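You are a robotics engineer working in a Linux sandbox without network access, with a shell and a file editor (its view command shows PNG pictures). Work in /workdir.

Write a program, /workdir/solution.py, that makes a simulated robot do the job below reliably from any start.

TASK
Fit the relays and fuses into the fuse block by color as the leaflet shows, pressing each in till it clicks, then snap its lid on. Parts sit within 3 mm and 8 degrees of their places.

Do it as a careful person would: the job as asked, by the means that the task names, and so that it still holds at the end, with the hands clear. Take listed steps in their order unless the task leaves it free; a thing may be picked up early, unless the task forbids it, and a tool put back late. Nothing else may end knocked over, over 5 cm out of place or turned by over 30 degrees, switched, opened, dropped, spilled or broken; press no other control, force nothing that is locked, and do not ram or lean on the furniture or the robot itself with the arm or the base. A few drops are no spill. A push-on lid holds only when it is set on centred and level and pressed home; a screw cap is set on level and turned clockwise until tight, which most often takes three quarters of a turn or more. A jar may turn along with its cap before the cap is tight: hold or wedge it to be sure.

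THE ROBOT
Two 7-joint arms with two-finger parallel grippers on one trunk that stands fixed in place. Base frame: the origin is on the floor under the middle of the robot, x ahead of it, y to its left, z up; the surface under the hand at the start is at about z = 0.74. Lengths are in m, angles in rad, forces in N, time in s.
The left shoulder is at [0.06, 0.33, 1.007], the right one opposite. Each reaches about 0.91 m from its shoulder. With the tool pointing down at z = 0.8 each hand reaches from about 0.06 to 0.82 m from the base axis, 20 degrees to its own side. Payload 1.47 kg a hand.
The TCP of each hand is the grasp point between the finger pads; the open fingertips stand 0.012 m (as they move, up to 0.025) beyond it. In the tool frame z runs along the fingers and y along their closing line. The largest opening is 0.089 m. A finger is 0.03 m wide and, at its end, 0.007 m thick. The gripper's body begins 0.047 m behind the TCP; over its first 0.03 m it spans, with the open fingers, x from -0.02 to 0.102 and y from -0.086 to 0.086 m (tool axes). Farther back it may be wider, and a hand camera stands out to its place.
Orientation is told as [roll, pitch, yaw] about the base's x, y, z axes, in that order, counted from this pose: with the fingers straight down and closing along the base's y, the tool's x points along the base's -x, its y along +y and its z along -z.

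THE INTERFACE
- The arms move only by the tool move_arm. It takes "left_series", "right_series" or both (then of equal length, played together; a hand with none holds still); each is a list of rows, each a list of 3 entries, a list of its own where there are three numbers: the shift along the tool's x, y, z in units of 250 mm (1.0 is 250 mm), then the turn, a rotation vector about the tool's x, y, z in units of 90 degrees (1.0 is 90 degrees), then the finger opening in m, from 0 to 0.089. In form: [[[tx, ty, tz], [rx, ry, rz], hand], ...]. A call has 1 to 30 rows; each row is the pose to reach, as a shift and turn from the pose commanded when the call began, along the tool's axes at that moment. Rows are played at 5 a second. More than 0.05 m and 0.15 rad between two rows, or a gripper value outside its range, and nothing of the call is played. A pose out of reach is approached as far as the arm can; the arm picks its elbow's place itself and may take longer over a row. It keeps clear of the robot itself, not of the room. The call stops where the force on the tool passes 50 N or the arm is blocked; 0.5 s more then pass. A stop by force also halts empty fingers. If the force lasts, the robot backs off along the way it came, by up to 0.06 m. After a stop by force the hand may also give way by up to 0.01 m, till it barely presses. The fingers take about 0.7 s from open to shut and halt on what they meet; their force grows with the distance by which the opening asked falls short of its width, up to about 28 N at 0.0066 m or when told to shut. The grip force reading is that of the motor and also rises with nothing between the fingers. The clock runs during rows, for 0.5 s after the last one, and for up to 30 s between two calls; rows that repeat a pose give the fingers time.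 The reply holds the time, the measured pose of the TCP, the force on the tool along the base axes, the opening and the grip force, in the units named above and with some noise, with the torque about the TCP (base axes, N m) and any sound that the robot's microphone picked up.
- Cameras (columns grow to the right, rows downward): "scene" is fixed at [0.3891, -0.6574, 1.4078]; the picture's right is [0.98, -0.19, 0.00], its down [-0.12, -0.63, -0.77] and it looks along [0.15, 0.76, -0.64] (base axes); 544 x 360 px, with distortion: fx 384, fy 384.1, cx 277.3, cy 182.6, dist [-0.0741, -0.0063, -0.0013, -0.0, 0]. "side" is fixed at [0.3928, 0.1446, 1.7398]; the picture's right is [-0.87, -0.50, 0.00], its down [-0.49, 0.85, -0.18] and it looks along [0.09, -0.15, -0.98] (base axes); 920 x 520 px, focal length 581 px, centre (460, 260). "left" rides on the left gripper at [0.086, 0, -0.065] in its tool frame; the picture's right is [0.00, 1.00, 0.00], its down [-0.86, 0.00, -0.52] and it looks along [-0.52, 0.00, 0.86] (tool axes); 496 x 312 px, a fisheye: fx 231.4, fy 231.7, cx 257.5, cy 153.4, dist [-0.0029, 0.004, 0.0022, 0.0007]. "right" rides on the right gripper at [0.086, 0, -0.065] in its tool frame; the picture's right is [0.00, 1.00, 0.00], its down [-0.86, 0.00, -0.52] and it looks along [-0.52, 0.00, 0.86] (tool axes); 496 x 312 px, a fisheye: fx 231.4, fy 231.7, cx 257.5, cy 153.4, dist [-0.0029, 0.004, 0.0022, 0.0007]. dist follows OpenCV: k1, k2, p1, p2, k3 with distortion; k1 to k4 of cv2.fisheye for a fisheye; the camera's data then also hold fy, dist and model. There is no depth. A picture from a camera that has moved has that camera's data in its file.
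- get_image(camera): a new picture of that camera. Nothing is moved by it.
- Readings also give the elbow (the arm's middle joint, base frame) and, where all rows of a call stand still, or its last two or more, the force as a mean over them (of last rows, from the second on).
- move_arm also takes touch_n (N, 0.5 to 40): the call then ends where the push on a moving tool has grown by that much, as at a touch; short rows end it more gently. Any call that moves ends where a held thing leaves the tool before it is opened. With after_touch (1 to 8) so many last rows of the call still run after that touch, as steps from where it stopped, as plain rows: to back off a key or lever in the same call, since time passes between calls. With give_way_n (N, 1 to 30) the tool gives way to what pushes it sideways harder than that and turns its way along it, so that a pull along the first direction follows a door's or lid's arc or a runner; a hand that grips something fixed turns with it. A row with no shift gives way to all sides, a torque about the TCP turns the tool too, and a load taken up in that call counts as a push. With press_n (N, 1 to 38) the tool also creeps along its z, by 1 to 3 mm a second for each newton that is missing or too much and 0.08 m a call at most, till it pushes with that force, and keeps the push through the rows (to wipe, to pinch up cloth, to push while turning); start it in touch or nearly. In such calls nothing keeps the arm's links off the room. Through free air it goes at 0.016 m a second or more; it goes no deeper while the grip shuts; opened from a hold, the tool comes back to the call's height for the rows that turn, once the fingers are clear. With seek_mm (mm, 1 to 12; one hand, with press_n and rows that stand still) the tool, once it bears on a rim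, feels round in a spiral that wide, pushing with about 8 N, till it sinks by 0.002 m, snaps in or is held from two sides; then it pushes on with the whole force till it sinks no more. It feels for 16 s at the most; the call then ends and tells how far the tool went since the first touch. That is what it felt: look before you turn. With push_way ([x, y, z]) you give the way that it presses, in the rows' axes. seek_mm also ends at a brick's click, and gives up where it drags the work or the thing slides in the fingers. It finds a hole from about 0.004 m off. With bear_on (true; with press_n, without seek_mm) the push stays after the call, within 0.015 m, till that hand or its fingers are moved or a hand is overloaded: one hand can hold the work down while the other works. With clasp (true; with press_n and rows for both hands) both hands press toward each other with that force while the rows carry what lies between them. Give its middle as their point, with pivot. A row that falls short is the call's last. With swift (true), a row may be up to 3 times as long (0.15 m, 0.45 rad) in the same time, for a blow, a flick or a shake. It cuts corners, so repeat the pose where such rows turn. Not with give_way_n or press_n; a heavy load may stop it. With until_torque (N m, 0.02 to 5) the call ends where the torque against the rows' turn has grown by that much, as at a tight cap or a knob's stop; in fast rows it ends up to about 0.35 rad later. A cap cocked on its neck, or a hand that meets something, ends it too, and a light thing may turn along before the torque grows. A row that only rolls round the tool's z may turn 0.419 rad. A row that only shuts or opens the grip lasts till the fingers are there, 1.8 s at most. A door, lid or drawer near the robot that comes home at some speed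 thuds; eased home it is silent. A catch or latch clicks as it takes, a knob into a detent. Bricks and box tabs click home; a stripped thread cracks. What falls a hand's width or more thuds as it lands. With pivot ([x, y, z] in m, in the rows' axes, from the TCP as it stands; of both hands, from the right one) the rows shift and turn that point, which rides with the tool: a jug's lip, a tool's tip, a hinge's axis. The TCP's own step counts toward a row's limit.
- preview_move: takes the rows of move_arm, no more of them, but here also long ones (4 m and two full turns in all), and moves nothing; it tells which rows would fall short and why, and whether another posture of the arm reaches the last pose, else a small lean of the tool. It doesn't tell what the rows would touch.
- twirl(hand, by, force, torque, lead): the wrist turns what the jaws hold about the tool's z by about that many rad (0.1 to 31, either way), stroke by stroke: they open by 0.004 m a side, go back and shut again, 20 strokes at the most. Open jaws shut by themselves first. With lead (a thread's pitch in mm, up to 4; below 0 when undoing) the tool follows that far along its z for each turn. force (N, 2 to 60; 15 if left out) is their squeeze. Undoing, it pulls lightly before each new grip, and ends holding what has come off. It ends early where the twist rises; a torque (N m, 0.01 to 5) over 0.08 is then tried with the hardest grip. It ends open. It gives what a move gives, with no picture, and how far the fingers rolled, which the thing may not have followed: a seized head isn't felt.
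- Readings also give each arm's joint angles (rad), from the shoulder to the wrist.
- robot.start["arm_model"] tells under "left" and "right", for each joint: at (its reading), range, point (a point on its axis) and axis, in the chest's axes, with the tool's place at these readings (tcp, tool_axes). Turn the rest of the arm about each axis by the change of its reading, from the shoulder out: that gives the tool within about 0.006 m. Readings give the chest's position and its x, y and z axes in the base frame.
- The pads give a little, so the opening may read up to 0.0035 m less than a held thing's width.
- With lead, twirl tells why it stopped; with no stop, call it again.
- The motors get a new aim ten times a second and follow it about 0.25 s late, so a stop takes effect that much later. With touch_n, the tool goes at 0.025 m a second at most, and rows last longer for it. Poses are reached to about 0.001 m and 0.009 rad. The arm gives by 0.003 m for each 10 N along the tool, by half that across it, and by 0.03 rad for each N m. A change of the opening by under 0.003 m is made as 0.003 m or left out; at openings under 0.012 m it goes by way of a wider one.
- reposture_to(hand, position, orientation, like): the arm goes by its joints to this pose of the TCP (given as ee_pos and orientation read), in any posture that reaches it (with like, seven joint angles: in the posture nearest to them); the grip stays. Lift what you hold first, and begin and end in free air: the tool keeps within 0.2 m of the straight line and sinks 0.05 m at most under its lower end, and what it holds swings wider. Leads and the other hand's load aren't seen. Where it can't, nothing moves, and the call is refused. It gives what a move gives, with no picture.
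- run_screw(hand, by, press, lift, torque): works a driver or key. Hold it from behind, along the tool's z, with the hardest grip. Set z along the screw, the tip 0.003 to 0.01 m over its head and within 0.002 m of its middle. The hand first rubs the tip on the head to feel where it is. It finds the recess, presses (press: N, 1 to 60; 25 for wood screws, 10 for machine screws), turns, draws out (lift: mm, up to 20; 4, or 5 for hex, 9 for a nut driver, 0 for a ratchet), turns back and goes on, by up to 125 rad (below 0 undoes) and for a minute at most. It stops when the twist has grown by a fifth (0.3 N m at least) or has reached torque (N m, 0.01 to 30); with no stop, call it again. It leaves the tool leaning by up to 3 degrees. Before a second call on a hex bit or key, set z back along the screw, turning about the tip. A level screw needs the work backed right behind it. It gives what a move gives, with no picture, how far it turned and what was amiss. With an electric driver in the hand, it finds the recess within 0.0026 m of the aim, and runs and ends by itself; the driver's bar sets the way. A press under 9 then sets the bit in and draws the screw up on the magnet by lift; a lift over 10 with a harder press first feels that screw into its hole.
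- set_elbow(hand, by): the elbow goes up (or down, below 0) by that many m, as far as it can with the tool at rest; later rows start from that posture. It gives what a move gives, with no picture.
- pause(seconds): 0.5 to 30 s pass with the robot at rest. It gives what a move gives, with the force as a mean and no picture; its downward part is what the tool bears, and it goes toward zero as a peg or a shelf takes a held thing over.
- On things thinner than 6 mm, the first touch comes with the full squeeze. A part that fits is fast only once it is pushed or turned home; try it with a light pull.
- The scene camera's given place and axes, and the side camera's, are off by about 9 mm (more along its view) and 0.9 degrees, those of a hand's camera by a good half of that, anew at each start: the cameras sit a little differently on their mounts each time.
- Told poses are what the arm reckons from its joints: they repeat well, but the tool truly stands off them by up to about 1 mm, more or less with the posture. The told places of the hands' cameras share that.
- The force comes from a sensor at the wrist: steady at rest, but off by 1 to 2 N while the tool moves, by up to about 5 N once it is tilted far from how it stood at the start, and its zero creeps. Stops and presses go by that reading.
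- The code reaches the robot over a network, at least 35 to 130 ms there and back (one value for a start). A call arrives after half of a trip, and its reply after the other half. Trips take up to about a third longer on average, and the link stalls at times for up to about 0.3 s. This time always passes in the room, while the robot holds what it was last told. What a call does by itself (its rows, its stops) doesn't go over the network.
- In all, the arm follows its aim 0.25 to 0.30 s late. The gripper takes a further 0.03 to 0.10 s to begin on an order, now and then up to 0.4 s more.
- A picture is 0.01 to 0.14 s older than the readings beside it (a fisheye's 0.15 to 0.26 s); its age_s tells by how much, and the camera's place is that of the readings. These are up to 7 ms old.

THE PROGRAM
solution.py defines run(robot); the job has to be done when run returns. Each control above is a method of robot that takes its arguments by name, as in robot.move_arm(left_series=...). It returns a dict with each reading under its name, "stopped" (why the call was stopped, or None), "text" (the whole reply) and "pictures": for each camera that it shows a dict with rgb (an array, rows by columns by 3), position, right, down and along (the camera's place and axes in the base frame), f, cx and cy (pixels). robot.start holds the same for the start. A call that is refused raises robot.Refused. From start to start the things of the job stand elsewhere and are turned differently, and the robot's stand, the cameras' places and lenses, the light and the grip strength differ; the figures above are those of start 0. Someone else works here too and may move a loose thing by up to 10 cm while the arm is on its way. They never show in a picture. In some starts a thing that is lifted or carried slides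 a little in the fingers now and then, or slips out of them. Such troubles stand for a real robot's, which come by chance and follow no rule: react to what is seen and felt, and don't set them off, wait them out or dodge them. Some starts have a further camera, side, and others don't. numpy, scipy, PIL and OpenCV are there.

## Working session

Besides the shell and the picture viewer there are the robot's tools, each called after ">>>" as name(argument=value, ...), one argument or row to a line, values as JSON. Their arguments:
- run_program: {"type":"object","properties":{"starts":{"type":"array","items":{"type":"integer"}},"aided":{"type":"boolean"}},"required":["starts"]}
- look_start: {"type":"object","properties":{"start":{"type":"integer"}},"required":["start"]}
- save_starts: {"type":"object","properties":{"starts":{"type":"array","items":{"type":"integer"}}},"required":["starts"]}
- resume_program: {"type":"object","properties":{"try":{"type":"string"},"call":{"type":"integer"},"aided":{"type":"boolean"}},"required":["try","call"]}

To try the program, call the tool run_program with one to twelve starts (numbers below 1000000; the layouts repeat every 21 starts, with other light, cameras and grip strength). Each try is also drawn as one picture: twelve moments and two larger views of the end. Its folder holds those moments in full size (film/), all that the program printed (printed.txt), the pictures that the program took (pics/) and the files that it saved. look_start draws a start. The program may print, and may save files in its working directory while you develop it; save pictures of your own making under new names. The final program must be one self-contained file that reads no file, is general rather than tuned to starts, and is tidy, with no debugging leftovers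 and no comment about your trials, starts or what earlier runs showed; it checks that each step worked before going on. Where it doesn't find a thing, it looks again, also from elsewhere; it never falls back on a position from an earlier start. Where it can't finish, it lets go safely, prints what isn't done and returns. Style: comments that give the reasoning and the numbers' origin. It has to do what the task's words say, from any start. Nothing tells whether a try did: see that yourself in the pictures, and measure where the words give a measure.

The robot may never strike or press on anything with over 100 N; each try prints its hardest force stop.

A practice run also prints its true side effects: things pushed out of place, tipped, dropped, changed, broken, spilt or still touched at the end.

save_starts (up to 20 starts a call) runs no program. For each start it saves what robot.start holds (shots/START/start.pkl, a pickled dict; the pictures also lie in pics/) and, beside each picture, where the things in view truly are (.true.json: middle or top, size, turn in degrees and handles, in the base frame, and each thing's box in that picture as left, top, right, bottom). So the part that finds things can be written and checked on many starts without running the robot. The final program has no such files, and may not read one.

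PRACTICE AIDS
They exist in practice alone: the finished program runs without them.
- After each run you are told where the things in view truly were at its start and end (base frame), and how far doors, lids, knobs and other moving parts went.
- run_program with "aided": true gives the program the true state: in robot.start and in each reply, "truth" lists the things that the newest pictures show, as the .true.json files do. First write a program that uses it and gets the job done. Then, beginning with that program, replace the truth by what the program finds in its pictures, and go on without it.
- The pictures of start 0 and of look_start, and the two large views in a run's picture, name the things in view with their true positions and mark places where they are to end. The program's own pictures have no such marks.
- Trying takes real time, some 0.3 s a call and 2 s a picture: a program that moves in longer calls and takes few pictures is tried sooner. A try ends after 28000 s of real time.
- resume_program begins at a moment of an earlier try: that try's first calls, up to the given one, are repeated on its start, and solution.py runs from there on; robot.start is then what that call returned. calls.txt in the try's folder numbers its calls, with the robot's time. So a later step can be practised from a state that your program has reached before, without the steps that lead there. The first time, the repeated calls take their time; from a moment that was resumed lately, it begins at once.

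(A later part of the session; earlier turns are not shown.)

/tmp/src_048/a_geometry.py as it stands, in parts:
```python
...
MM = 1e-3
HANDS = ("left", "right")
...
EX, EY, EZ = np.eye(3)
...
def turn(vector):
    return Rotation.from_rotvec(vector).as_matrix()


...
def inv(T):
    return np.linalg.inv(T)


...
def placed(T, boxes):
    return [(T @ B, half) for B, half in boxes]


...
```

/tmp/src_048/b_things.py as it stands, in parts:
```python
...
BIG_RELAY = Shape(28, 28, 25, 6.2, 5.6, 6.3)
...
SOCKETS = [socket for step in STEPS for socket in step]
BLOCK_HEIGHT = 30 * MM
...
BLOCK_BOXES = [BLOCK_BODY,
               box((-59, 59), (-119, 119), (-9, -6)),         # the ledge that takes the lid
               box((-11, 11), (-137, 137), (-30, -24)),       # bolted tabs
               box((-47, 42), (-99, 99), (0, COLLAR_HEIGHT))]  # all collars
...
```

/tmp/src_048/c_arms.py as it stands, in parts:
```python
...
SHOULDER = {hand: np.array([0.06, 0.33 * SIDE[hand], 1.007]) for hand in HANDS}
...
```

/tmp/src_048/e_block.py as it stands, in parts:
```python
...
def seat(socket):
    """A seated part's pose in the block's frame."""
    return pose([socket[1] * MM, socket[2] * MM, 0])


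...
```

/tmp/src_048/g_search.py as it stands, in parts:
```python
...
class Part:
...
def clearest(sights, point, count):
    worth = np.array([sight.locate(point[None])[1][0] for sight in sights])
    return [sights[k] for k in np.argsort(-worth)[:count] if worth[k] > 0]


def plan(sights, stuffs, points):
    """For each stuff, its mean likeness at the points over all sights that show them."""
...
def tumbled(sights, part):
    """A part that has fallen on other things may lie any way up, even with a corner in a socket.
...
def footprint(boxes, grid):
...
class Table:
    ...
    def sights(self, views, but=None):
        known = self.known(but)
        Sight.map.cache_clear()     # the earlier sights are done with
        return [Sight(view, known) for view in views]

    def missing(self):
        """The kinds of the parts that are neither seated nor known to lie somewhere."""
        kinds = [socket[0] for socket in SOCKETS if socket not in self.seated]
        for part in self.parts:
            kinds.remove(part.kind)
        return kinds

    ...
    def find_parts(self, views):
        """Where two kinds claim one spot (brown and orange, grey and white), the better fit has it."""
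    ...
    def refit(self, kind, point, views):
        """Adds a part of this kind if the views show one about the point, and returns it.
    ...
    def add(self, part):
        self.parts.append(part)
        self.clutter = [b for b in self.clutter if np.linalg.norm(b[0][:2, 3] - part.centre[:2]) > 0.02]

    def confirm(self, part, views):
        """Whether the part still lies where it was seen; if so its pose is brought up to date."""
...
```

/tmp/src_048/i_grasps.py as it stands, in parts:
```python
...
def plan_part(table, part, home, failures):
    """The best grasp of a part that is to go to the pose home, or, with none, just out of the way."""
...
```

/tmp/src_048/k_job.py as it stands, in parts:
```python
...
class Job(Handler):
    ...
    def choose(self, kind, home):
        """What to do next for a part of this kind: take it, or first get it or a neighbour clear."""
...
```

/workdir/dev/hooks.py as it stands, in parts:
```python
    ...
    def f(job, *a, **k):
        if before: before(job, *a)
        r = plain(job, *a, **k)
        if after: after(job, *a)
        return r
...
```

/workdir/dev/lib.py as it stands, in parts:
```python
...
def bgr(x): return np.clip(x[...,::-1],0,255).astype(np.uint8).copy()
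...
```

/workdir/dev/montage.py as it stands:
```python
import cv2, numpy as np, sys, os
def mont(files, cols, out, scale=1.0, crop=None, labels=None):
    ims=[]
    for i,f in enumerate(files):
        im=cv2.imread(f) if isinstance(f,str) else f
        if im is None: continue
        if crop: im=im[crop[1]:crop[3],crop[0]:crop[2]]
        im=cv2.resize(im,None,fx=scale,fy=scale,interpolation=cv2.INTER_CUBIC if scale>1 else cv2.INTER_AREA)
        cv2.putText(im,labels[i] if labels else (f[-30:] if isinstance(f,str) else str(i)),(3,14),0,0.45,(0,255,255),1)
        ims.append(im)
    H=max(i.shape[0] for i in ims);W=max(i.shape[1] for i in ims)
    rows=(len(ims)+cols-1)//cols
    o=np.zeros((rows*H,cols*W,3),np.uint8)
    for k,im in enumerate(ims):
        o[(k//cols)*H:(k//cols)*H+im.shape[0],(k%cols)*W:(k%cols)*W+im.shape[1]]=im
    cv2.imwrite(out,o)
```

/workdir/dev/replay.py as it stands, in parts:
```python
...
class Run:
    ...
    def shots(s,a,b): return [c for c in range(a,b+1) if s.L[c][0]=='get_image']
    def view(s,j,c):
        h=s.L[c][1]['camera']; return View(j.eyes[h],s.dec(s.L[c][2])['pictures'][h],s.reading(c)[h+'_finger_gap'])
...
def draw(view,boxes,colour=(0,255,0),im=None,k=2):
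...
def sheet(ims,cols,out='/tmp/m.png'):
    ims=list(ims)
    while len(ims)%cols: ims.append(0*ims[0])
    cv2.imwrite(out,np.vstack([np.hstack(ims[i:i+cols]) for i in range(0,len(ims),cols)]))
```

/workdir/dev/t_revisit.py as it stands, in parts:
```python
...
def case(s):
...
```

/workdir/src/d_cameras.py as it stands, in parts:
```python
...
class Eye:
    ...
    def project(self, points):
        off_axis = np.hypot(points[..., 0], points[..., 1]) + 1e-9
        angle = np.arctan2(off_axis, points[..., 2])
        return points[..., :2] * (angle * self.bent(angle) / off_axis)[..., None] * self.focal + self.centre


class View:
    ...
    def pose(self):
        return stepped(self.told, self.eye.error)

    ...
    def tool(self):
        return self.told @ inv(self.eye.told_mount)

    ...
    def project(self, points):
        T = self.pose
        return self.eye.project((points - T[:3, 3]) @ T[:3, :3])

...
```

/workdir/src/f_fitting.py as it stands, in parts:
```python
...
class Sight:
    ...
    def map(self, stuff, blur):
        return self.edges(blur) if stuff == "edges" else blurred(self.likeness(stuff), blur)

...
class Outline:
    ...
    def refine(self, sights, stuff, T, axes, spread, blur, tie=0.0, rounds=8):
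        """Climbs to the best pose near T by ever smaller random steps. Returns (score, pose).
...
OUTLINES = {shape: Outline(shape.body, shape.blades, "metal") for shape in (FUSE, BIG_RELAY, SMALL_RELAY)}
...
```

View /tmp/m.png

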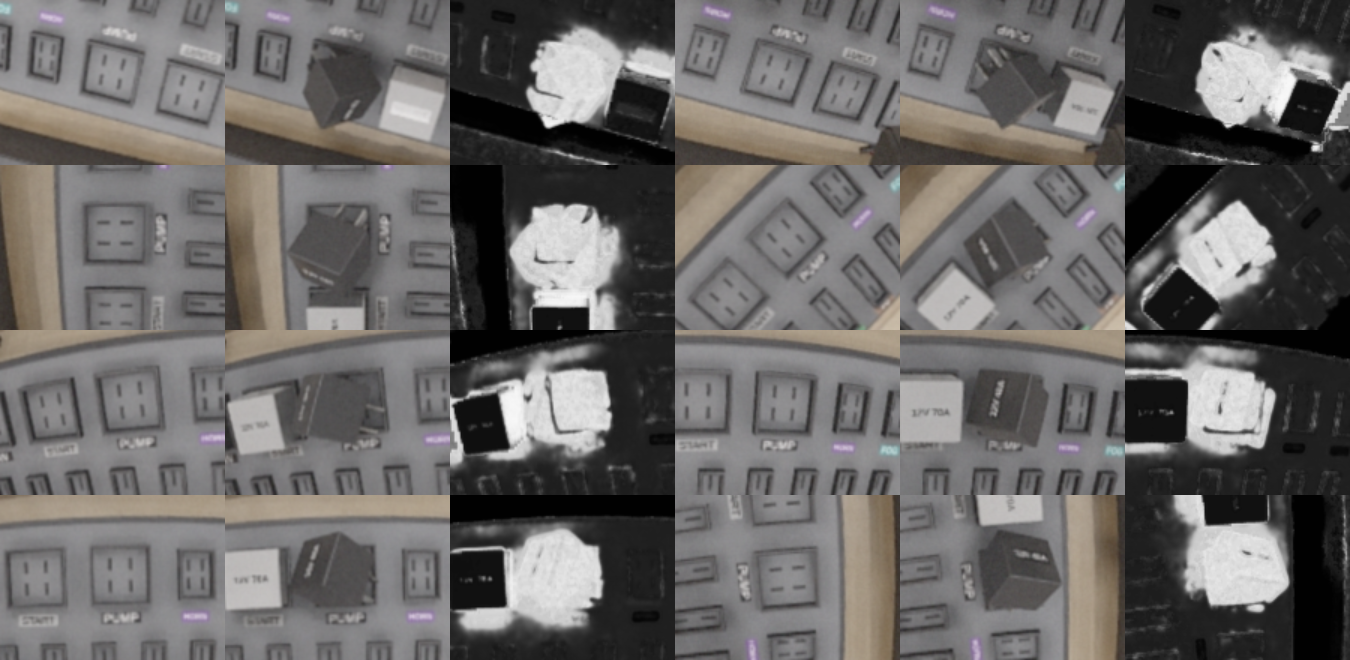

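```bash
cd /workdir && cat > dev/t_revisit2.py <<'E'
from t_revisit import *
import lib
lib.debug=print
ims=[]
for s in map(int,sys.argv[1:]):
    r,j,views,tr=case(s); c=np.array(tr['centre']); t=j.table
    h=min(HANDS,key=lambda h:np.linalg.norm(SHOULDER[h]-j.block[:3,3]))
    print('==',s,h,len(views[h]),tr['centre'],tr['tilt'],t.missing())
    t0=time.time(); n=len(t.parts); t.find_parts(views[h])
    for p in t.hunches[:4]: print('  hunch %.2f'%p.score,((p.centre-c)*1e3).round(),p.pose[2,:3].round(2))
    del t.parts[n:]
    p=t.hunches[0]
    vs=[sg.view for sg in clearest(t.sights(views[h]),p.centre+0.02*EZ,4)]
    p=t.refit('black',p.centre,vs)
    if p:
        print('  -> %.2f'%p.score,(((p.pose@p.shape.hull[0])[:3,3]-c)*1e3).round(1),'tilt %.0f'%np.degrees(np.arccos(p.pose[2,2])),'%.0fs'%(time.time()-t0))
        plain=[r.view(j,k) for k in r.shots(0,len(r.L)-1)[-2:]]
        T=p.pose.copy(); print('  confirm',t.confirm(p,plain)); p.pose=T
        for v in vs+plain:
            u,w=v.project(c[None])[0]
            im=draw(v,p.boxes,im=cv2.resize(bgr(255*(v.rgb/255)**.6),None,fx=2,fy=2))
            ims.append(cv2.getRectSubPix(im,(220,200),(float(2*u),float(2*w))))
sheet(ims,6,'/tmp/m%s.png'%sys.argv[1])
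E
export OMP_NUM_THREADS=1 OPENBLAS_NUM_THREADS=1; cd dev && (python t_revisit2.py 1001 1003 1005 1007 > /tmp/a.txt 2>&1 & python t_revisit2.py 1004 1000 1002 1006 > /tmp/b.txt 2>&1; wait; cat /tmp/a.txt /tmp/b.txt)
```

```text
== 1001 left 8 [0.614, 0.074, 0.786] 57 ['black']
  hunch 0.25 [ 6. 14. -2.] [0. 1. 0.]
  hunch 0.20 [ 4. 15. -8.] [0. 1. 0.]
  hunch 0.18 [  3.  -6. -22.] [0. 0. 1.]
  hunch 0.13 [-11.   7. -26.] [0. 1. 0.]
   refit black [('0.39', [-3.0, -11.0, 3.0], [0.79, -0.33, 0.52]), ('0.23', [-7.0, 0.0, 0.0], [0.0, 1.0, 0.0])]
== 1003 left 8 [0.624, 0.164, 0.787] 29 ['black']
  hunch 0.31 [  78. -290.  -18.] [0. 0. 1.]
  hunch 0.20 [ 6.  4. -3.] [0. 1. 0.]
  hunch 0.18 [-10.   0. -23.] [0. 0. 1.]
  hunch 0.11 [ 31.  20. -33.] [0. 1. 0.]
   refit black [('0.31', [0.0, 0.0, 0.0], [0.0, 0.0, 1.0]), ('0.31', [0.0, 0.0, 0.0], [0.0, 0.0, 1.0])]
== 1005 left 8 [0.544, 0.161, 0.789] 108 ['black', 'brown']
   found brown 0.95 [0.422 0.209 0.744] False [0. 1. 0.]
  hunch 0.95 [-122.   48.  -45.] [0. 1. 0.]
  hunch 0.51 [ 49. 125. -21.] [0. 0. 1.]
  hunch 0.27 [  52. -287.  -21.] [0. 0. 1.]
  hunch 0.22 [-5. -0. -0.] [0. 1. 0.]
   refit black [('-0.33', [-1.0, -1.0, 9.0], [0.0, 1.0, 0.0])]
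== 1007 right 8 [0.544, -0.11, 0.793] 163 ['black']
   found black 0.44 [ 0.546 -0.11   0.785] False [-0.22  0.97  0.11]
  hunch 0.44 [ 2.  0. -8.] [-0.22  0.97  0.11]
  hunch 0.22 [ 0.  5. -4.] [0. 1. 0.]
  hunch 0.14 [ 19.   2. -29.] [0. 0. 1.]
  hunch 0.09 [ 10. 171.  -9.] [0. 1. 0.]
   refit black [('0.29', [-0.0, -0.0, 1.0], [-0.17, 0.24, 0.96]), ('0.22', [-3.0, -4.0, -8.0], [0.0, 1.0, 0.0])]
Traceback (most recent call last):
  File "/workdir/dev/t_revisit2.py", line 23, in <module>
    sheet(ims,6,'/tmp/m%s.png'%sys.argv[1])
    ~~~~~^^^^^^^^^^^^^^^^^^^^^^^^^^^^^^^^^^
  File "/workdir/dev/replay.py", line 37, in sheet
    cv2.imwrite(out,np.vstack([np.hstack(ims[i:i+cols]) for i in range(0,len(ims),cols)]))
                    ~~~~~~~~~^^^^^^^^^^^^^^^^^^^^^^^^^^^^^^^^^^^^^^^^^^^^^^^^^^^^^^^^^^^^
ValueError: need at least one array to concatenate
== 1004 right 8 [0.625, -0.053, 0.754] 90 ['black']
   found black 0.65 [ 0.624 -0.047  0.754] False [0. 1. 0.]
  hunch 0.65 [-1.  6. -0.] [0. 1. 0.]
  hunch 0.58 [-1.  5. -1.] [ 0.02  0.99 -0.15]
  hunch 0.13 [70. 24. 37.] [0. 1. 0.]
  hunch 0.11 [68. 51. 37.] [0. 1. 0.]
   refit black [('0.68', [0.0, -1.0, -1.0], [0.0, 0.99, -0.15]), ('0.68', [0.0, -1.0, -1.0], [0.0, 0.99, -0.15])]
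  -> 0.68 [ 0.4 -1.2 -0. ] tilt 99 17s
   confirm black 0.68 0.63 [-0.  -0.1]
  confirm True
== 1000 left 8 [0.509, -0.052, 0.754] 90 ['black']
   found black 0.79 [0.591 0.187 0.754] False [0. 1. 0.]
  hunch 0.79 [ 82. 239.  -0.] [0. 1. 0.]
  hunch 0.46 [ 82. 240.  -0.] [0. 1. 0.]
  hunch 0.36 [ 83. 244.  -0.] [0. 1. 0.]
  hunch 0.10 [182. 285.  15.] [0. 0. 1.]
   refit black [('0.79', [0.0, 0.0, -0.0], [0.0, 1.0, 0.0]), ('0.79', [0.0, 0.0, -0.0], [0.0, 1.0, 0.0])]
  -> 0.79 [ 80.9 233.5  -0.3] tilt 90 16s
   confirm black 0.79 0.59 [0.  0.1]
  confirm True
== 1002 right 8 [0.718, 0.013, 0.754] 90 ['black']
   found black 0.60 [0.713 0.016 0.754] False [0. 1. 0.]
  hunch 0.60 [-5.  3.  0.] [0. 1. 0.]
  hunch 0.53 [-6.  2.  0.] [0. 1. 0.]
  hunch 0.12 [ 6. 12.  0.] [0. 1. 0.]
  hunch 0.05 [-124.   71.   16.] [0. 0. 1.]
   refit black [('0.60', [0.0, -0.0, 0.0], [0.0, 1.0, 0.0]), ('0.60', [0.0, 0.0, 0.0], [0.0, 1.0, 0.0])]
  -> 0.60 [0.4 0.7 0.2] tilt 90 13s
   confirm black 0.60 0.78 [ 0.2 -1.2]
  confirm True
== 1006 left 8 [0.52, 0.174, 0.754] 90 ['black', 'brown']
   found brown 0.89 [0.415 0.136 0.744] False [0. 1. 0.]
   found black 0.52 [0.526 0.172 0.754] False [0. 1. 0.]
  hunch 0.89 [-105.  -38.  -10.] [0. 1. 0.]
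  hunch 0.52 [122.  61.  14.] [0. 0. 1.]
  hunch 0.52 [ 6. -2. -0.] [0. 1. 0.]
  hunch 0.22 [ 102. -560.  -10.] [0. 1. 0.]
   refit black [('-0.31', [1.0, 5.0, 10.0], [0.0, 1.0, 0.0])]
```

View /tmp/m1001.png

```text
The path /tmp/m1001.png does not exist. Please provide a valid path.
```

```bash
cd /workdir && cat src/i_grasps.py; cat src/b_things.py
```

```text
# ---------------------------------------------------------------- choosing a grasp

TIGHT = 0.5 * MM    # with less room than this, the fingers may graze something


def clearance(poses, boxes, obstacles):
    """The least gap between boxes that ride with each pose and the obstacles, up to 30 mm."""
    room = np.full(len(poses), 0.03)
    for b in placed(poses, boxes) if len(poses) else ():
        points = corners(b).reshape(-1, 3)
        swept = (pose((points.min(0) + points.max(0)) / 2), np.ptp(points, axis=0) / 2)
        near = [o for o, gap in zip(obstacles, gaps([swept], obstacles)[0]) if gap < 0.03]
        if near:
            room = np.minimum(room, gaps([b], near).min((1, 2)))
    return room


def lowest(poses, boxes):
    return np.min([corners(b)[..., 2].min(-1) for b in placed(poses, boxes)], 0)


def under_pads(holds, points, width, margin=0.0):
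    seen = apply(inv(holds), points)
    return (np.abs(seen[..., 0]) < 15 * MM - margin) & (seen[..., 2] < fingertip(width) - margin)


class Grasps:
    """The grasps that close along one axis of a thing, from above and at one tilt about that axis.

    holds: tool poses in the thing's frame, for all offsets along the fingers' width and all depths;
    area: what the pads cover of its body, in square mm; room: the least gap on the way in, to the
    thing itself or to an obstacle, with the jaws open by play on either side.
    """

    def __init__(self, thing, axis, tilt, camera, floor, obstacles):
        (B, half), body = thing.shape.hull if axis == 2 else thing.shape.body, thing.shape.body
        self.axis, self.tilt, self.width = axis, tilt, 2 * half[axis]
        up = thing.pose[2, :3] * (np.arange(3) != axis)
        y = camera * np.eye(3)[axis]
        z = turn(tilt * y) @ (-np.sign(up) * (np.arange(3) == np.abs(up).argmax()))
        R = np.stack([np.cross(y, z), y, z], 1)
        start = -(np.abs(z) @ half) - fingertip(self.width)
        holds = pose(B[:3, 3], R) @ pose([(u, 0, start + depth) for u in np.arange(-24, 24.1, 1.5) * MM
                                          for depth in np.r_[5:10, 11:26:2] * MM])
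        spots = np.stack(np.meshgrid(*[np.linspace(-0.97, 0.97, 30)] * 2), -1).reshape(-1, 2)
        face = np.insert(spots, axis, 0, axis=1) * body[1] + body[0][:3, 3]
        area = under_pads(holds, face, self.width).mean(1) * 4 * body[1].prod() / body[1][axis] / MM ** 2
        if axis == 2:       # end to end, one pad bears on the blades alone
            area *= under_pads(holds, np.array([T[:3, 3] for T, _ in thing.shape.blades]), self.width, 2 * MM).mean(1)
        sound = (area > 35) & (lowest(thing.pose @ holds, hand_boxes(self.width)) > floor + 1.5 * MM)
        self.holds, self.area = holds[sound], area[sound]
        self.room, self.play = np.full(sound.sum(), -1.0), np.zeros(sound.sum())
        for play in np.array([7, 5, 3.5, 2.5, 1.5]) * MM:
            room = np.minimum(clearance(thing.pose @ self.holds, hand_boxes(self.width + 2 * play), obstacles), play)
            self.room, self.play = np.maximum(room, self.room), np.where(room > self.room, play, self.play)

    @classmethod
    def all(cls, thing, floor, obstacles, axes=(0, 1, 2)):
        return [cls(thing, axis, tilt, camera, floor, obstacles)
                for axis in axes if abs(thing.pose[2, axis]) < 0.6
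                for tilt in np.radians([0, 15, -15, 22, -22, 30, -30, 45, -45]) for camera in (1, -1)]

    def worth(self):
        """Room counts most, up to the 4 mm that cover the errors of eye and arm. By the same errors a grasp
        that seems a little too tight may well fit; as the fingers stop at a touch, it is kept as a last resort."""
        room = self.room / MM
        return (np.minimum(room, 4) + 0.1 * room + np.sqrt(self.area) / 10 - 1.5 * abs(self.tilt)
                - 0.7 * (self.axis == 2) - 4 * (self.room < TIGHT) - 100 * (room < -1.5))

    def best(self, thing, hand, use, worth):
        k = worth.argmax()
        return Plan(thing, self.holds[k], hand, use, worth[k], self.room[k], min(OPEN, self.width + 2 * self.play[k]))

    def leaves_head(self, shape):
        """For a hand-over: square on, camera over the blades, and three fifths of the body left free."""
        covered = self.holds[:, 2, 3] + 15 * MM
        return (self.holds[:, 2, 0] < -0.99) & (covered < 0.4 * shape.size[2]) & (self.area > 45)

    def on_head(self, shape):
        """For pushing home: along the part, well centred, and with the tips clear of the collar."""
        tips = apply(self.holds, np.array([[x, 0, fingertip(self.width)] for x in (-15 * MM, 0, 15 * MM)]))
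        return ((self.holds[:, 2, 2] < -0.95) & (np.abs(tips[:, 1, :2]).max(1) < 2 * MM)
                & (tips[..., 2].min(1) > 9.5 * MM) & (tips[:, 1, 2] < shape.size[2] - 8 * MM))


class Plan:
    """One hold by one hand, and what it is for: to 'fit', 'pass' on, 'move' or 'drag' the thing."""

    def __init__(self, thing, hold, hand, use, worth, room, opening=0.0, shift=None):
        self.thing, self.hold, self.hand, self.use, self.worth = thing, hold, hand, use, worth
        self.room, self.opening, self.shift = room, opening, shift

    @property
    def tool(self):
        return self.thing.pose @ self.hold


def best_of(plans):
    """Whatever rules a plan out takes 100 off its worth."""
    return max((plan for plan in plans if plan and plan.worth > -50), key=lambda plan: plan.worth, default=None)


def backed(T, ceiling):
    """The tool drawn back along its axis till the fingertips are clear of all that stands under the ceiling."""
    rise = np.maximum(ceiling + 0.01 - lowest(T, finger_boxes(0.03)), 0.02)
    return T @ pose(np.multiply.outer(rise / T[..., 2, 2], EZ))


def reaches(hand, T, ceiling):
    return in_reach(hand, T, 0.008) & in_reach(hand, backed(T, ceiling), 0.008)


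def strain(hand, T):
    """What counts against a pose: a stretched arm, and a roll near the wrist's stop, which swings the elbow out."""
    return 2 * stretch(hand, T) + 1.5 * (np.abs(posture(hand, T)[..., 6] - np.radians(170)) > np.radians(160))


def shunned(hand, poses, failures):
    """What failed before is put back behind other ways of taking the thing."""
    return sum(2.0 * ((np.linalg.norm(poses[:, :3, 3] - T[:3, 3], axis=1) < 0.012)
                      & (np.abs(poses[:, :3, :3] - T[:3, :3]).max((1, 2)) < 0.2))
               for tried, T in failures if tried == hand)


def plan_part(table, part, home, failures):
    """The best grasp of a part that is to go to the pose home, or, with none, just out of the way."""
    plans, shape, standing = [], part.shape, abs(part.pose[2, 2]) > 0.7
    for grasps in Grasps.all(part, table.height, table.obstacles(part)):
        tools = part.pose @ grasps.holds
        for hand in HANDS if len(tools) else ():
            worth = (grasps.worth() - 100 * ~reaches(hand, tools, table.ceiling) - shunned(hand, tools, failures)
                     - strain(hand, tools))
            # A standing part that can't go straight in is laid down, which takes a tilted grasp.
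            uses = {"move": worth + 3 * abs(grasps.tilt) * standing - 1.5 * standing}
            if home is not None and standing:
                fits = [reaches(hand, home @ pose(R=yawed(a)) @ grasps.holds, table.ceiling) for a in (0, np.pi)]
                uses["fit"] = worth + 3 - 100 * ~(grasps.on_head(shape) & (fits[0] | fits[1]))
            elif home is not None and reaches(OTHER[hand], home @ pose(0.04 * EZ, DOWN), table.ceiling):
                uses["pass"] = worth + 2.7 - 100 * ~grasps.leaves_head(shape)
            plans += [grasps.best(part, hand, use, value) for use, value in uses.items()]
    return best_of(plans)


def drags(table, part):
    """Shifts that gain a part room, or bring it nearer the 0.7 m that an upright hand reaches.
    Returns pairs of gain and shift, the best first."""
    shifts = np.array([length * yawed(angle)[:, 0] for length in (0.02, 0.035, 0.05)
                       for angle in np.radians(np.arange(0, 360, 15))])
    steps = np.linspace(0, 1, 8)[:, None, None] * shifts
    room = gaps(placed(pose(steps), part.boxes), table.obstacles(part)).min(2)
    # On its way the part may come no nearer to anything that it all but touches.
    free = (room >= np.minimum(room[0], 2 * MM) - 0.3 * MM).all((0, 2))
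    free &= gaps(placed(pose(1.5 * shifts), part.boxes[:1]), [table.board])[:, 0, 0] < 8 * MM
    far = np.min([np.linalg.norm((part.centre + steps - SHOULDER[hand])[..., :2], axis=-1) for hand in HANDS], 0)
    ease = np.minimum(room.min(2), 0.016) - 0.5 * np.maximum(far - 0.7, 0)
    gain = ease[-1] - ease[0] - 0.1 * np.linalg.norm(shifts, axis=1)
    return [(gain[n], shifts[n]) for n in np.argsort(-gain) if free[n] and gain[n] > 0]


def touching(point, R):
    """Tool poses with the axes R in which the shut fingers rest their lowest edge on a point."""
    tips = corners(box((-15, 15), (-6.5, 6.5), (0, 0)))[::2] + fingertip(0) * EZ
    weight = np.exp(-(R[:, 2] @ tips.T) / (0.5 * MM))
    return pose(point, R) @ pose(-(weight @ tips) / weight.sum(1, keepdims=True))


def plan_drag(table, part, failures):
    """For a part that the fingers can't get round: they press on its top, shut, and slide it."""
    obstacles, (B, half), plans = table.obstacles(part) + [table.board], part.boxes[0], []
    k = np.abs(B[2, :3]).argmax()
    top = B[:3, 3] + np.sign(B[2, k]) * half[k] * B[:3, k]
    leans = (0, 0.2, 0.35, 0.5, 0.65, 0.8, 1.0)
    for (gain, shift), hand, lean in itertools.product(drags(table, part)[:8], HANDS, leans):
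        out = unit(np.cross(top - SHOULDER[hand], EZ))
        tools = touching(top, np.array([pointing(yaw, lean * out) for yaw in np.radians(np.arange(0, 360, 15))]))
        path = np.array([moved(tools, share * shift) for share in np.linspace(0, 1, 5)])
        clear = clearance(path.reshape(-1, 4, 4), hand_boxes(0), obstacles).reshape(len(path), -1).min(0)
        worth = (np.minimum(clear / MM, 4) / 4 + gain / 0.01 - 2 * lean - 1 - 100 * (clear < 1 * MM)
                 - 100 * ~reaches(hand, path, table.ceiling).all(0) - shunned(hand, tools, failures)
                 - 0.1 * np.abs(posture(hand, tools)[:, 6] - np.pi))
        best = worth.argmax()
        plans.append(Plan(part, inv(part.pose) @ tools[best], hand, "drag", worth[best], clear[best], shift=shift))
    return best_of(plans)


def lid_home(block, lid):
    """The lid's pose on the block, the way round that it lies."""
    return block @ pose(-LID_OVERLAP * EZ, yawed(np.pi * (block[:3, 0] @ lid[:3, 0] < 0)))


def plan_lid(table, failures):
    """The best grasp over the middle of the lid's handle, by a hand that also reaches the block with it."""
    lid, plans = Part("lid", table.lid), []
    for grasps in Grasps.all(lid, table.height, table.obstacles("lid") + lid.boxes[:1]):
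        tools, homes = lid.pose @ grasps.holds, lid_home(table.block, lid.pose) @ grasps.holds
        off_centre = np.linalg.norm((grasps.holds @ pose(0.018 * EZ))[:, :2, 3], axis=1)
        for hand in HANDS if len(tools) else ():
            reached = np.all([in_reach(hand, moved(T, rise * EZ), 0.008) for T in (tools, homes)
                              for rise in (0, 0.08)], 0) & reaches(hand, tools, table.ceiling)
            worth = (grasps.worth() - 100 * ~reached - shunned(hand, tools, failures) - 200 * off_centre
                     - strain(hand, tools) - 0.1 * np.abs(posture(hand, tools)[:, 6] - np.pi))
            plans.append(grasps.best(lid, hand, "fit", worth))
    return best_of(plans)


# ---------------------------------------------------------------- the things
# Sizes are in mm and were measured on the kit. Where things stand is always looked up.

class Shape:
    """A fuse or relay. Its frame: x across the width, y through the thickness, z from the
    blades to the head, with the origin where the blades leave the body."""

    def __init__(self, width, thickness, length, blade_x, blade_y, blade_width):
        self.size = np.array([width, thickness, length]) * MM
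        self.body = box((-width / 2, width / 2), (-thickness / 2, thickness / 2), (0, length))
        self.blades = [box((x - blade_width / 2, x + blade_width / 2), (y - 0.5, y + 0.5), (-12, 0))
                       for x in (-blade_x, blade_x) for y in sorted({-blade_y, blade_y})]
        self.boxes = [self.body] + self.blades
        self.hull = box((-width / 2, width / 2), (-thickness / 2, thickness / 2), (-12, length))


BLADE = 12 * MM
FUSE = Shape(29, 9, 22, 8.3, 0, 8)
BIG_RELAY = Shape(28, 28, 25, 6.2, 5.6, 6.3)
SMALL_RELAY = Shape(23, 16, 25, 5, 4, 4.8)

# Each part's shape, and its red, green and blue under a light in which the table's wood reads WOOD.
WOOD = np.array([170.0, 152.0, 125.0])
KINDS = {
    "black": (BIG_RELAY, (36, 36, 38)), "grey": (BIG_RELAY, (146, 148, 151)),
    "teal": (SMALL_RELAY, (60, 148, 155)), "purple": (SMALL_RELAY, (116, 80, 160)),
    "red": (FUSE, (178, 56, 52)), "yellow": (FUSE, (195, 176, 70)), "blue": (FUSE, (56, 108, 186)),
    "green": (FUSE, (62, 148, 82)), "brown": (FUSE, (118, 82, 54)), "orange": (FUSE, (205, 130, 60)),
    "white": (FUSE, (211, 212, 213)),
}

# The leaflet's steps 2 to 5: colour and socket (x, y) in the block's frame. That frame lies in
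# the middle of the top face, with x from the fuse row to the relay row.
STEPS = (
    (("grey", 25, 36), ("black", 25, 82), ("black", 25, -10)),
    (("teal", 25, -88), ("purple", 25, -52)),
    (("green", -29, 0), ("blue", -29, 28), ("yellow", -29, 56), ("red", -29, 84)),
    (("white", -29, -84), ("orange", -29, -56), ("brown", -29, -28)),
)
SOCKETS = [socket for step in STEPS for socket in step]

BLOCK_HEIGHT = 30 * MM
COLLAR_HEIGHT, COLLAR_PLAY, COLLAR_WALL = 5.0, 0.5, 2.0
BLOCK_BODY = box((-55, 55), (-115, 115), (-30, 0))
BLOCK_BOXES = [BLOCK_BODY,
               box((-59, 59), (-119, 119), (-9, -6)),         # the ledge that takes the lid
               box((-11, 11), (-137, 137), (-30, -24)),       # bolted tabs
               box((-47, 42), (-99, 99), (0, COLLAR_HEIGHT))]  # all collars
STRIP_BOX = box((-135, 135), (-20, 20), (0, 17))
# The leaflet's frame lies in its face, at the middle of its foot; it leans back by 28 degrees.
LEAFLET_LEAN, LEAFLET_FACE = turn(0.49 * EY), box((0, 1), (-210, 210), (0, 300))
LEAFLET_STAND = box((0, 175), (-210, 210), (0, 300))
LID_BODY, LID_HANDLE = box((-58, 58), (-118, 118), (0, 37)), box((-6, 6), (-32.5, 32.5), (37, 55))
LID_BOXES = [LID_BODY, LID_HANDLE]
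LID_OVERLAP = 6 * MM    # its rim comes down over the block as far as the ledge
# How high things stand on the table: the lid with its handle, and a seated relay, are 55 mm tall.
# Once it has been let go of, the lid may lie on the block (79 mm), or aslant on the relays.
HEADROOM, LID_HEADROOM = 58 * MM, 100 * MM


class LID:
    """As a thing to be held, the lid is its handle."""
    body, hull, boxes = LID_HANDLE, LID_HANDLE, LID_BOXES


def fingertip(gap):
    """How far the tips stand beyond the TCP: they swing on links as the jaws close."""
    return np.interp(gap / MM, (0, 15, 29, 45, 60, 89), (25, 25.5, 25, 23.7, 21.2, 12.3)) * MM


def finger_boxes(gap):
    g, t = gap / MM / 2, fingertip(gap) / MM
    return [box((-x, x), (s * g, s * (g + y)), (t - back, t - front))
            for s in (-1, 1)
            for x, y, front, back in ((15, 6.5, 0, 40), (11, 13.5, 10, 45), (18, 18, 40, 55))]


def hand_boxes(gap):
    """The gripper in its tool frame: fingers, links, body, wrist, side box and camera."""
    links = np.interp(gap / MM, (0, 40, 89), (55, 74, 88))
    return finger_boxes(gap) + [
        box((-12, 12), (-links, links), (-90, fingertip(gap) / MM - 54)),
        box((-38, 38), (-56, 56), (-130, -47)), box((-50, 50), (-50, 50), (-290, -130)),
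        box((-58, -30), (-20, 20), (-123, -83)), box((30, 115), (-16, 16), (-125, -62))]
```

```bash
cd /workdir && cat > dev/t_revisit2.py <<'E'
from t_revisit import *
import lib
lib.debug=print
ims=[]
def faces(sights,part):
    outline,mid=OUTLINES[part.shape],part.shape.body[0]
    fits=[outline.refine(sights,part.kind,part.pose@mid@pose(R=turn(np.pi/2*a))@inv(mid),np.eye(3),np.repeat([1*MM,0.06],3),1.0,rounds=5) for a in (0*EX,EX,-EX,EY,-EY,2*EX)]
    print('    faces',['%.2f'%f[0] for f in fits])
    s,T=max(fits,key=lambda f:f[0]); return Part(part.kind,T,s-0.08)
for s in map(int,sys.argv[1:]):
  r,j,views,tr=case(s); c=np.array(tr['centre']); t=j.table
  for h in HANDS:
    print('==',s,h,len(views[h]),tr['centre'],tr['tilt'],t.missing())
    t0=time.time()
    sights=t.sights(views[h]); points=t.grid+(BLOCK_HEIGHT+0.02)*EZ
    seen=gaussian_filter(plan(sights,['black'],points)[0],2); seen=np.where(footprint(placed(t.block,BLOCK_BOXES),t.grid),seen,-1)
    point=points[np.unravel_index(seen.argmax(),seen.shape)]
    print('  peak %.2f'%seen.max(),((point-c)*1e3).round())
    ss=clearest(sights,point,6)
    p=tumbled(ss,Part('black',pose(point)@inv(BIG_RELAY.body[0])))
    for k in range(2):
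        if k: p=faces(ss,p)
        print('  -> %.2f'%p.score,(((p.pose@p.shape.hull[0])[:3,3]-c)*1e3).round(1),'tilt %.0f'%np.degrees(np.arccos(p.pose[2,2])),'%.0fs'%(time.time()-t0))
    if c[2]<.77: continue
    plain=[r.view(j,k) for k in r.shots(0,len(r.L)-1)[-2:]]
    t.add(p); T=p.pose.copy(); print('  confirm',t.confirm(p,plain)); p.pose=T
    pl=j.choose('black',j.block@seat(SOCKETS[2])); pl=plan_part(t,p,j.block@seat(SOCKETS[2]),[])
    print('  plan',pl and (pl.use,pl.hand,round(pl.room*1e3,1),round(pl.worth,1),pl.tool[:3,2].round(2))); t.parts.remove(p)
    for v in [x.view for x in ss[:4]]+plain:
        u,w=v.project(c[None])[0]
        im=draw(v,p.boxes,im=cv2.resize(bgr(255*(v.rgb/255)**.6),None,fx=2,fy=2))
        ims.append(cv2.getRectSubPix(im,(220,160),(float(2*u),float(2*w))))
if ims: sheet(ims,6,'/tmp/m%s.png'%sys.argv[1])
E
export OMP_NUM_THREADS=1 OPENBLAS_NUM_THREADS=1; cd dev && (python t_revisit2.py 1001 1003 1005 1007 > /tmp/a.txt 2>&1 & python t_revisit2.py 1004 1000 1002 1006 > /tmp/b.txt 2>&1; wait; cat /tmp/a.txt /tmp/b.txt)
```

```text
== 1001 left 8 [0.614, 0.074, 0.786] 57 ['black']
  peak 0.64 [-0.  8.  4.]
  -> 0.37 [-0.  -1.6 -2.5] tilt 59 5s
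    faces ['0.45', '0.34', '0.28', '0.41', '0.32', '0.34']
  -> 0.37 [-0.1 -1.4 -2.2] tilt 59 6s
   confirm black 0.37 0.19 [0.2 0.2]
  confirm False
  plan ('move', 'right', np.float64(7.0), np.float64(4.9), array([-0.08,  0.61, -0.79]))
== 1001 right 8 [0.614, 0.074, 0.786] 57 ['black']
  peak 0.65 [-0. 12.  4.]
  -> 0.36 [-0.  -0.8 -1.7] tilt 59 5s
    faces ['0.44', '0.26', '0.33', '0.30', '0.38', '0.33']
  -> 0.36 [-0.  -0.8 -1.6] tilt 59 5s
   confirm black 0.36 0.19 [ 0.  -0.4]
  confirm False
  plan ('move', 'right', np.float64(6.3), np.float64(4.9), array([-0.08,  0.61, -0.79]))
== 1003 left 8 [0.624, 0.164, 0.787] 29 ['black']
  peak 0.52 [-6. -7.  3.]
  -> 0.34 [ 0.5 -0.1 -2.1] tilt 28 5s
    faces ['0.42', '0.34', '0.27', '0.31', '0.39', '0.36']
  -> 0.34 [ 0.5 -0.2 -2.1] tilt 28 6s
   confirm black 0.34 0.08 [-0.3 -0.3]
  confirm False
  plan ('fit', 'left', np.float64(4.5), np.float64(7.7), array([-0.25,  0.09, -0.96]))
== 1003 right 8 [0.624, 0.164, 0.787] 29 ['black']
  peak 0.59 [-6. -7.  3.]
  -> 0.36 [ 0.1 -1.2 -1.8] tilt 29 5s
    faces ['0.44', '0.36', '0.29', '0.33', '0.41', '0.37']
  -> 0.36 [ 0.  -1.2 -1.8] tilt 29 6s
   confirm black 0.36 0.08 [0.  0.5]
  confirm False
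  plan ('fit', 'left', np.float64(4.5), np.float64(7.7), array([-0.37, -0.24, -0.9 ]))
== 1005 left 8 [0.544, 0.161, 0.789] 108 ['black', 'brown']
  peak 0.56 [ 4. -6.  1.]
  -> 0.34 [-11.9   1.5  -5.1] tilt 71 5s
    faces ['0.42', '0.21', '0.30', '0.38', '0.33', '0.57']
  -> 0.49 [-0.4  0.9 -0.3] tilt 109 6s
   confirm black 0.49 0.29 [-0.3 -0.3]
  confirm True
  plan ('pass', 'left', np.float64(4.8), np.float64(7.7), array([ 0.33, -0.  , -0.94]))
== 1005 right 8 [0.544, 0.161, 0.789] 108 ['black', 'brown']
  peak 0.48 [ 4. -6.  1.]
  -> 0.27 [-12.1   1.3  -4.9] tilt 72 5s
    faces ['0.35', '0.25', '0.18', '0.28', '0.32', '0.50']
  -> 0.42 [-0.5  0.9  0.5] tilt 110 5s
   confirm black 0.42 0.31 [-0.1 -0.2]
  confirm True
  plan ('pass', 'left', np.float64(5.0), np.float64(7.7), array([ 0.34, -0.  , -0.94]))
== 1007 left 8 [0.544, -0.11, 0.793] 163 ['black']
  peak 0.55 [ 8.  9. -3.]
  -> 0.39 [  3.3   0.6 -12.9] tilt 17 5s
    faces ['0.47', '0.33', '0.30', '0.35', '0.42', '0.51']
  -> 0.43 [-0.2  0.3 -1.1] tilt 164 6s
   confirm black 0.43 0.26 [0.4 0.3]
  confirm True
  plan ('move', 'right', np.float64(6.5), np.float64(5.4), array([ 0.78, -0.34, -0.53]))
== 1007 right 8 [0.544, -0.11, 0.793] 163 ['black']
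  peak 0.54 [ 8.  9. -3.]
  -> 0.36 [  3.5   0.4 -12.6] tilt 17 5s
    faces ['0.44', '0.24', '0.41', '0.31', '0.32', '0.41']
  -> 0.36 [  3.4   0.3 -12.7] tilt 17 6s
   confirm black 0.36 0.18 [-0.1  0.2]
  confirm False
  plan ('fit', 'right', np.float64(5.7), np.float64(8.7), array([ 0.28,  0.02, -0.96]))
numpy/_core/fromnumeric.py:3860: RuntimeWarning: Mean of empty slice.
  return _methods._mean(a, axis=axis, dtype=dtype,
numpy/_core/_methods.py:144: RuntimeWarning: invalid value encountered in scalar divide
  ret = ret.dtype.type(ret / rcount)
== 1004 left 8 [0.625, -0.053, 0.754] 90 ['black']
  peak 0.07 [-25.   7.  36.]
  -> 0.17 [-10.5   1.9  22.9] tilt 102 5s
    faces ['0.29', '0.18', '0.13', '0.18', '0.18', '0.16']
  -> 0.21 [-9.9  1.9 21.1] tilt 104 5s
== 1004 right 8 [0.625, -0.053, 0.754] 90 ['black']
  peak 0.01 [-56.  79.  36.]
Traceback (most recent call last):
  File "/workdir/dev/t_revisit2.py", line 20, in <module>
    p=tumbled(ss,Part('black',pose(point)@inv(BIG_RELAY.body[0])))
  File "/workdir/src/g_search.py", line 182, in tumbled
    fits = sorted(zip(outline.score(sights, part.kind, poses, 3.0), poses), key=lambda fit: -fit[0])
                      ~~~~~~~~~~~~~^^^^^^^^^^^^^^^^^^^^^^^^^^^^^^^
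  File "/workdir/src/f_fitting.py", line 194, in score
    return np.concatenate([np.mean([self.evidence(sight, stuff, poses[k:k + 200], blur) for sight in sights], 0)
           ~~~~~~~~~~~~~~^^^^^^^^^^^^^^^^^^^^^^^^^^^^^^^^^^^^^^^^^^^^^^^^^^^^^^^^^^^^^^^^^^^^^^^^^^^^^^^^^^^^^^^
ValueError: zero-dimensional arrays cannot be concatenated
```

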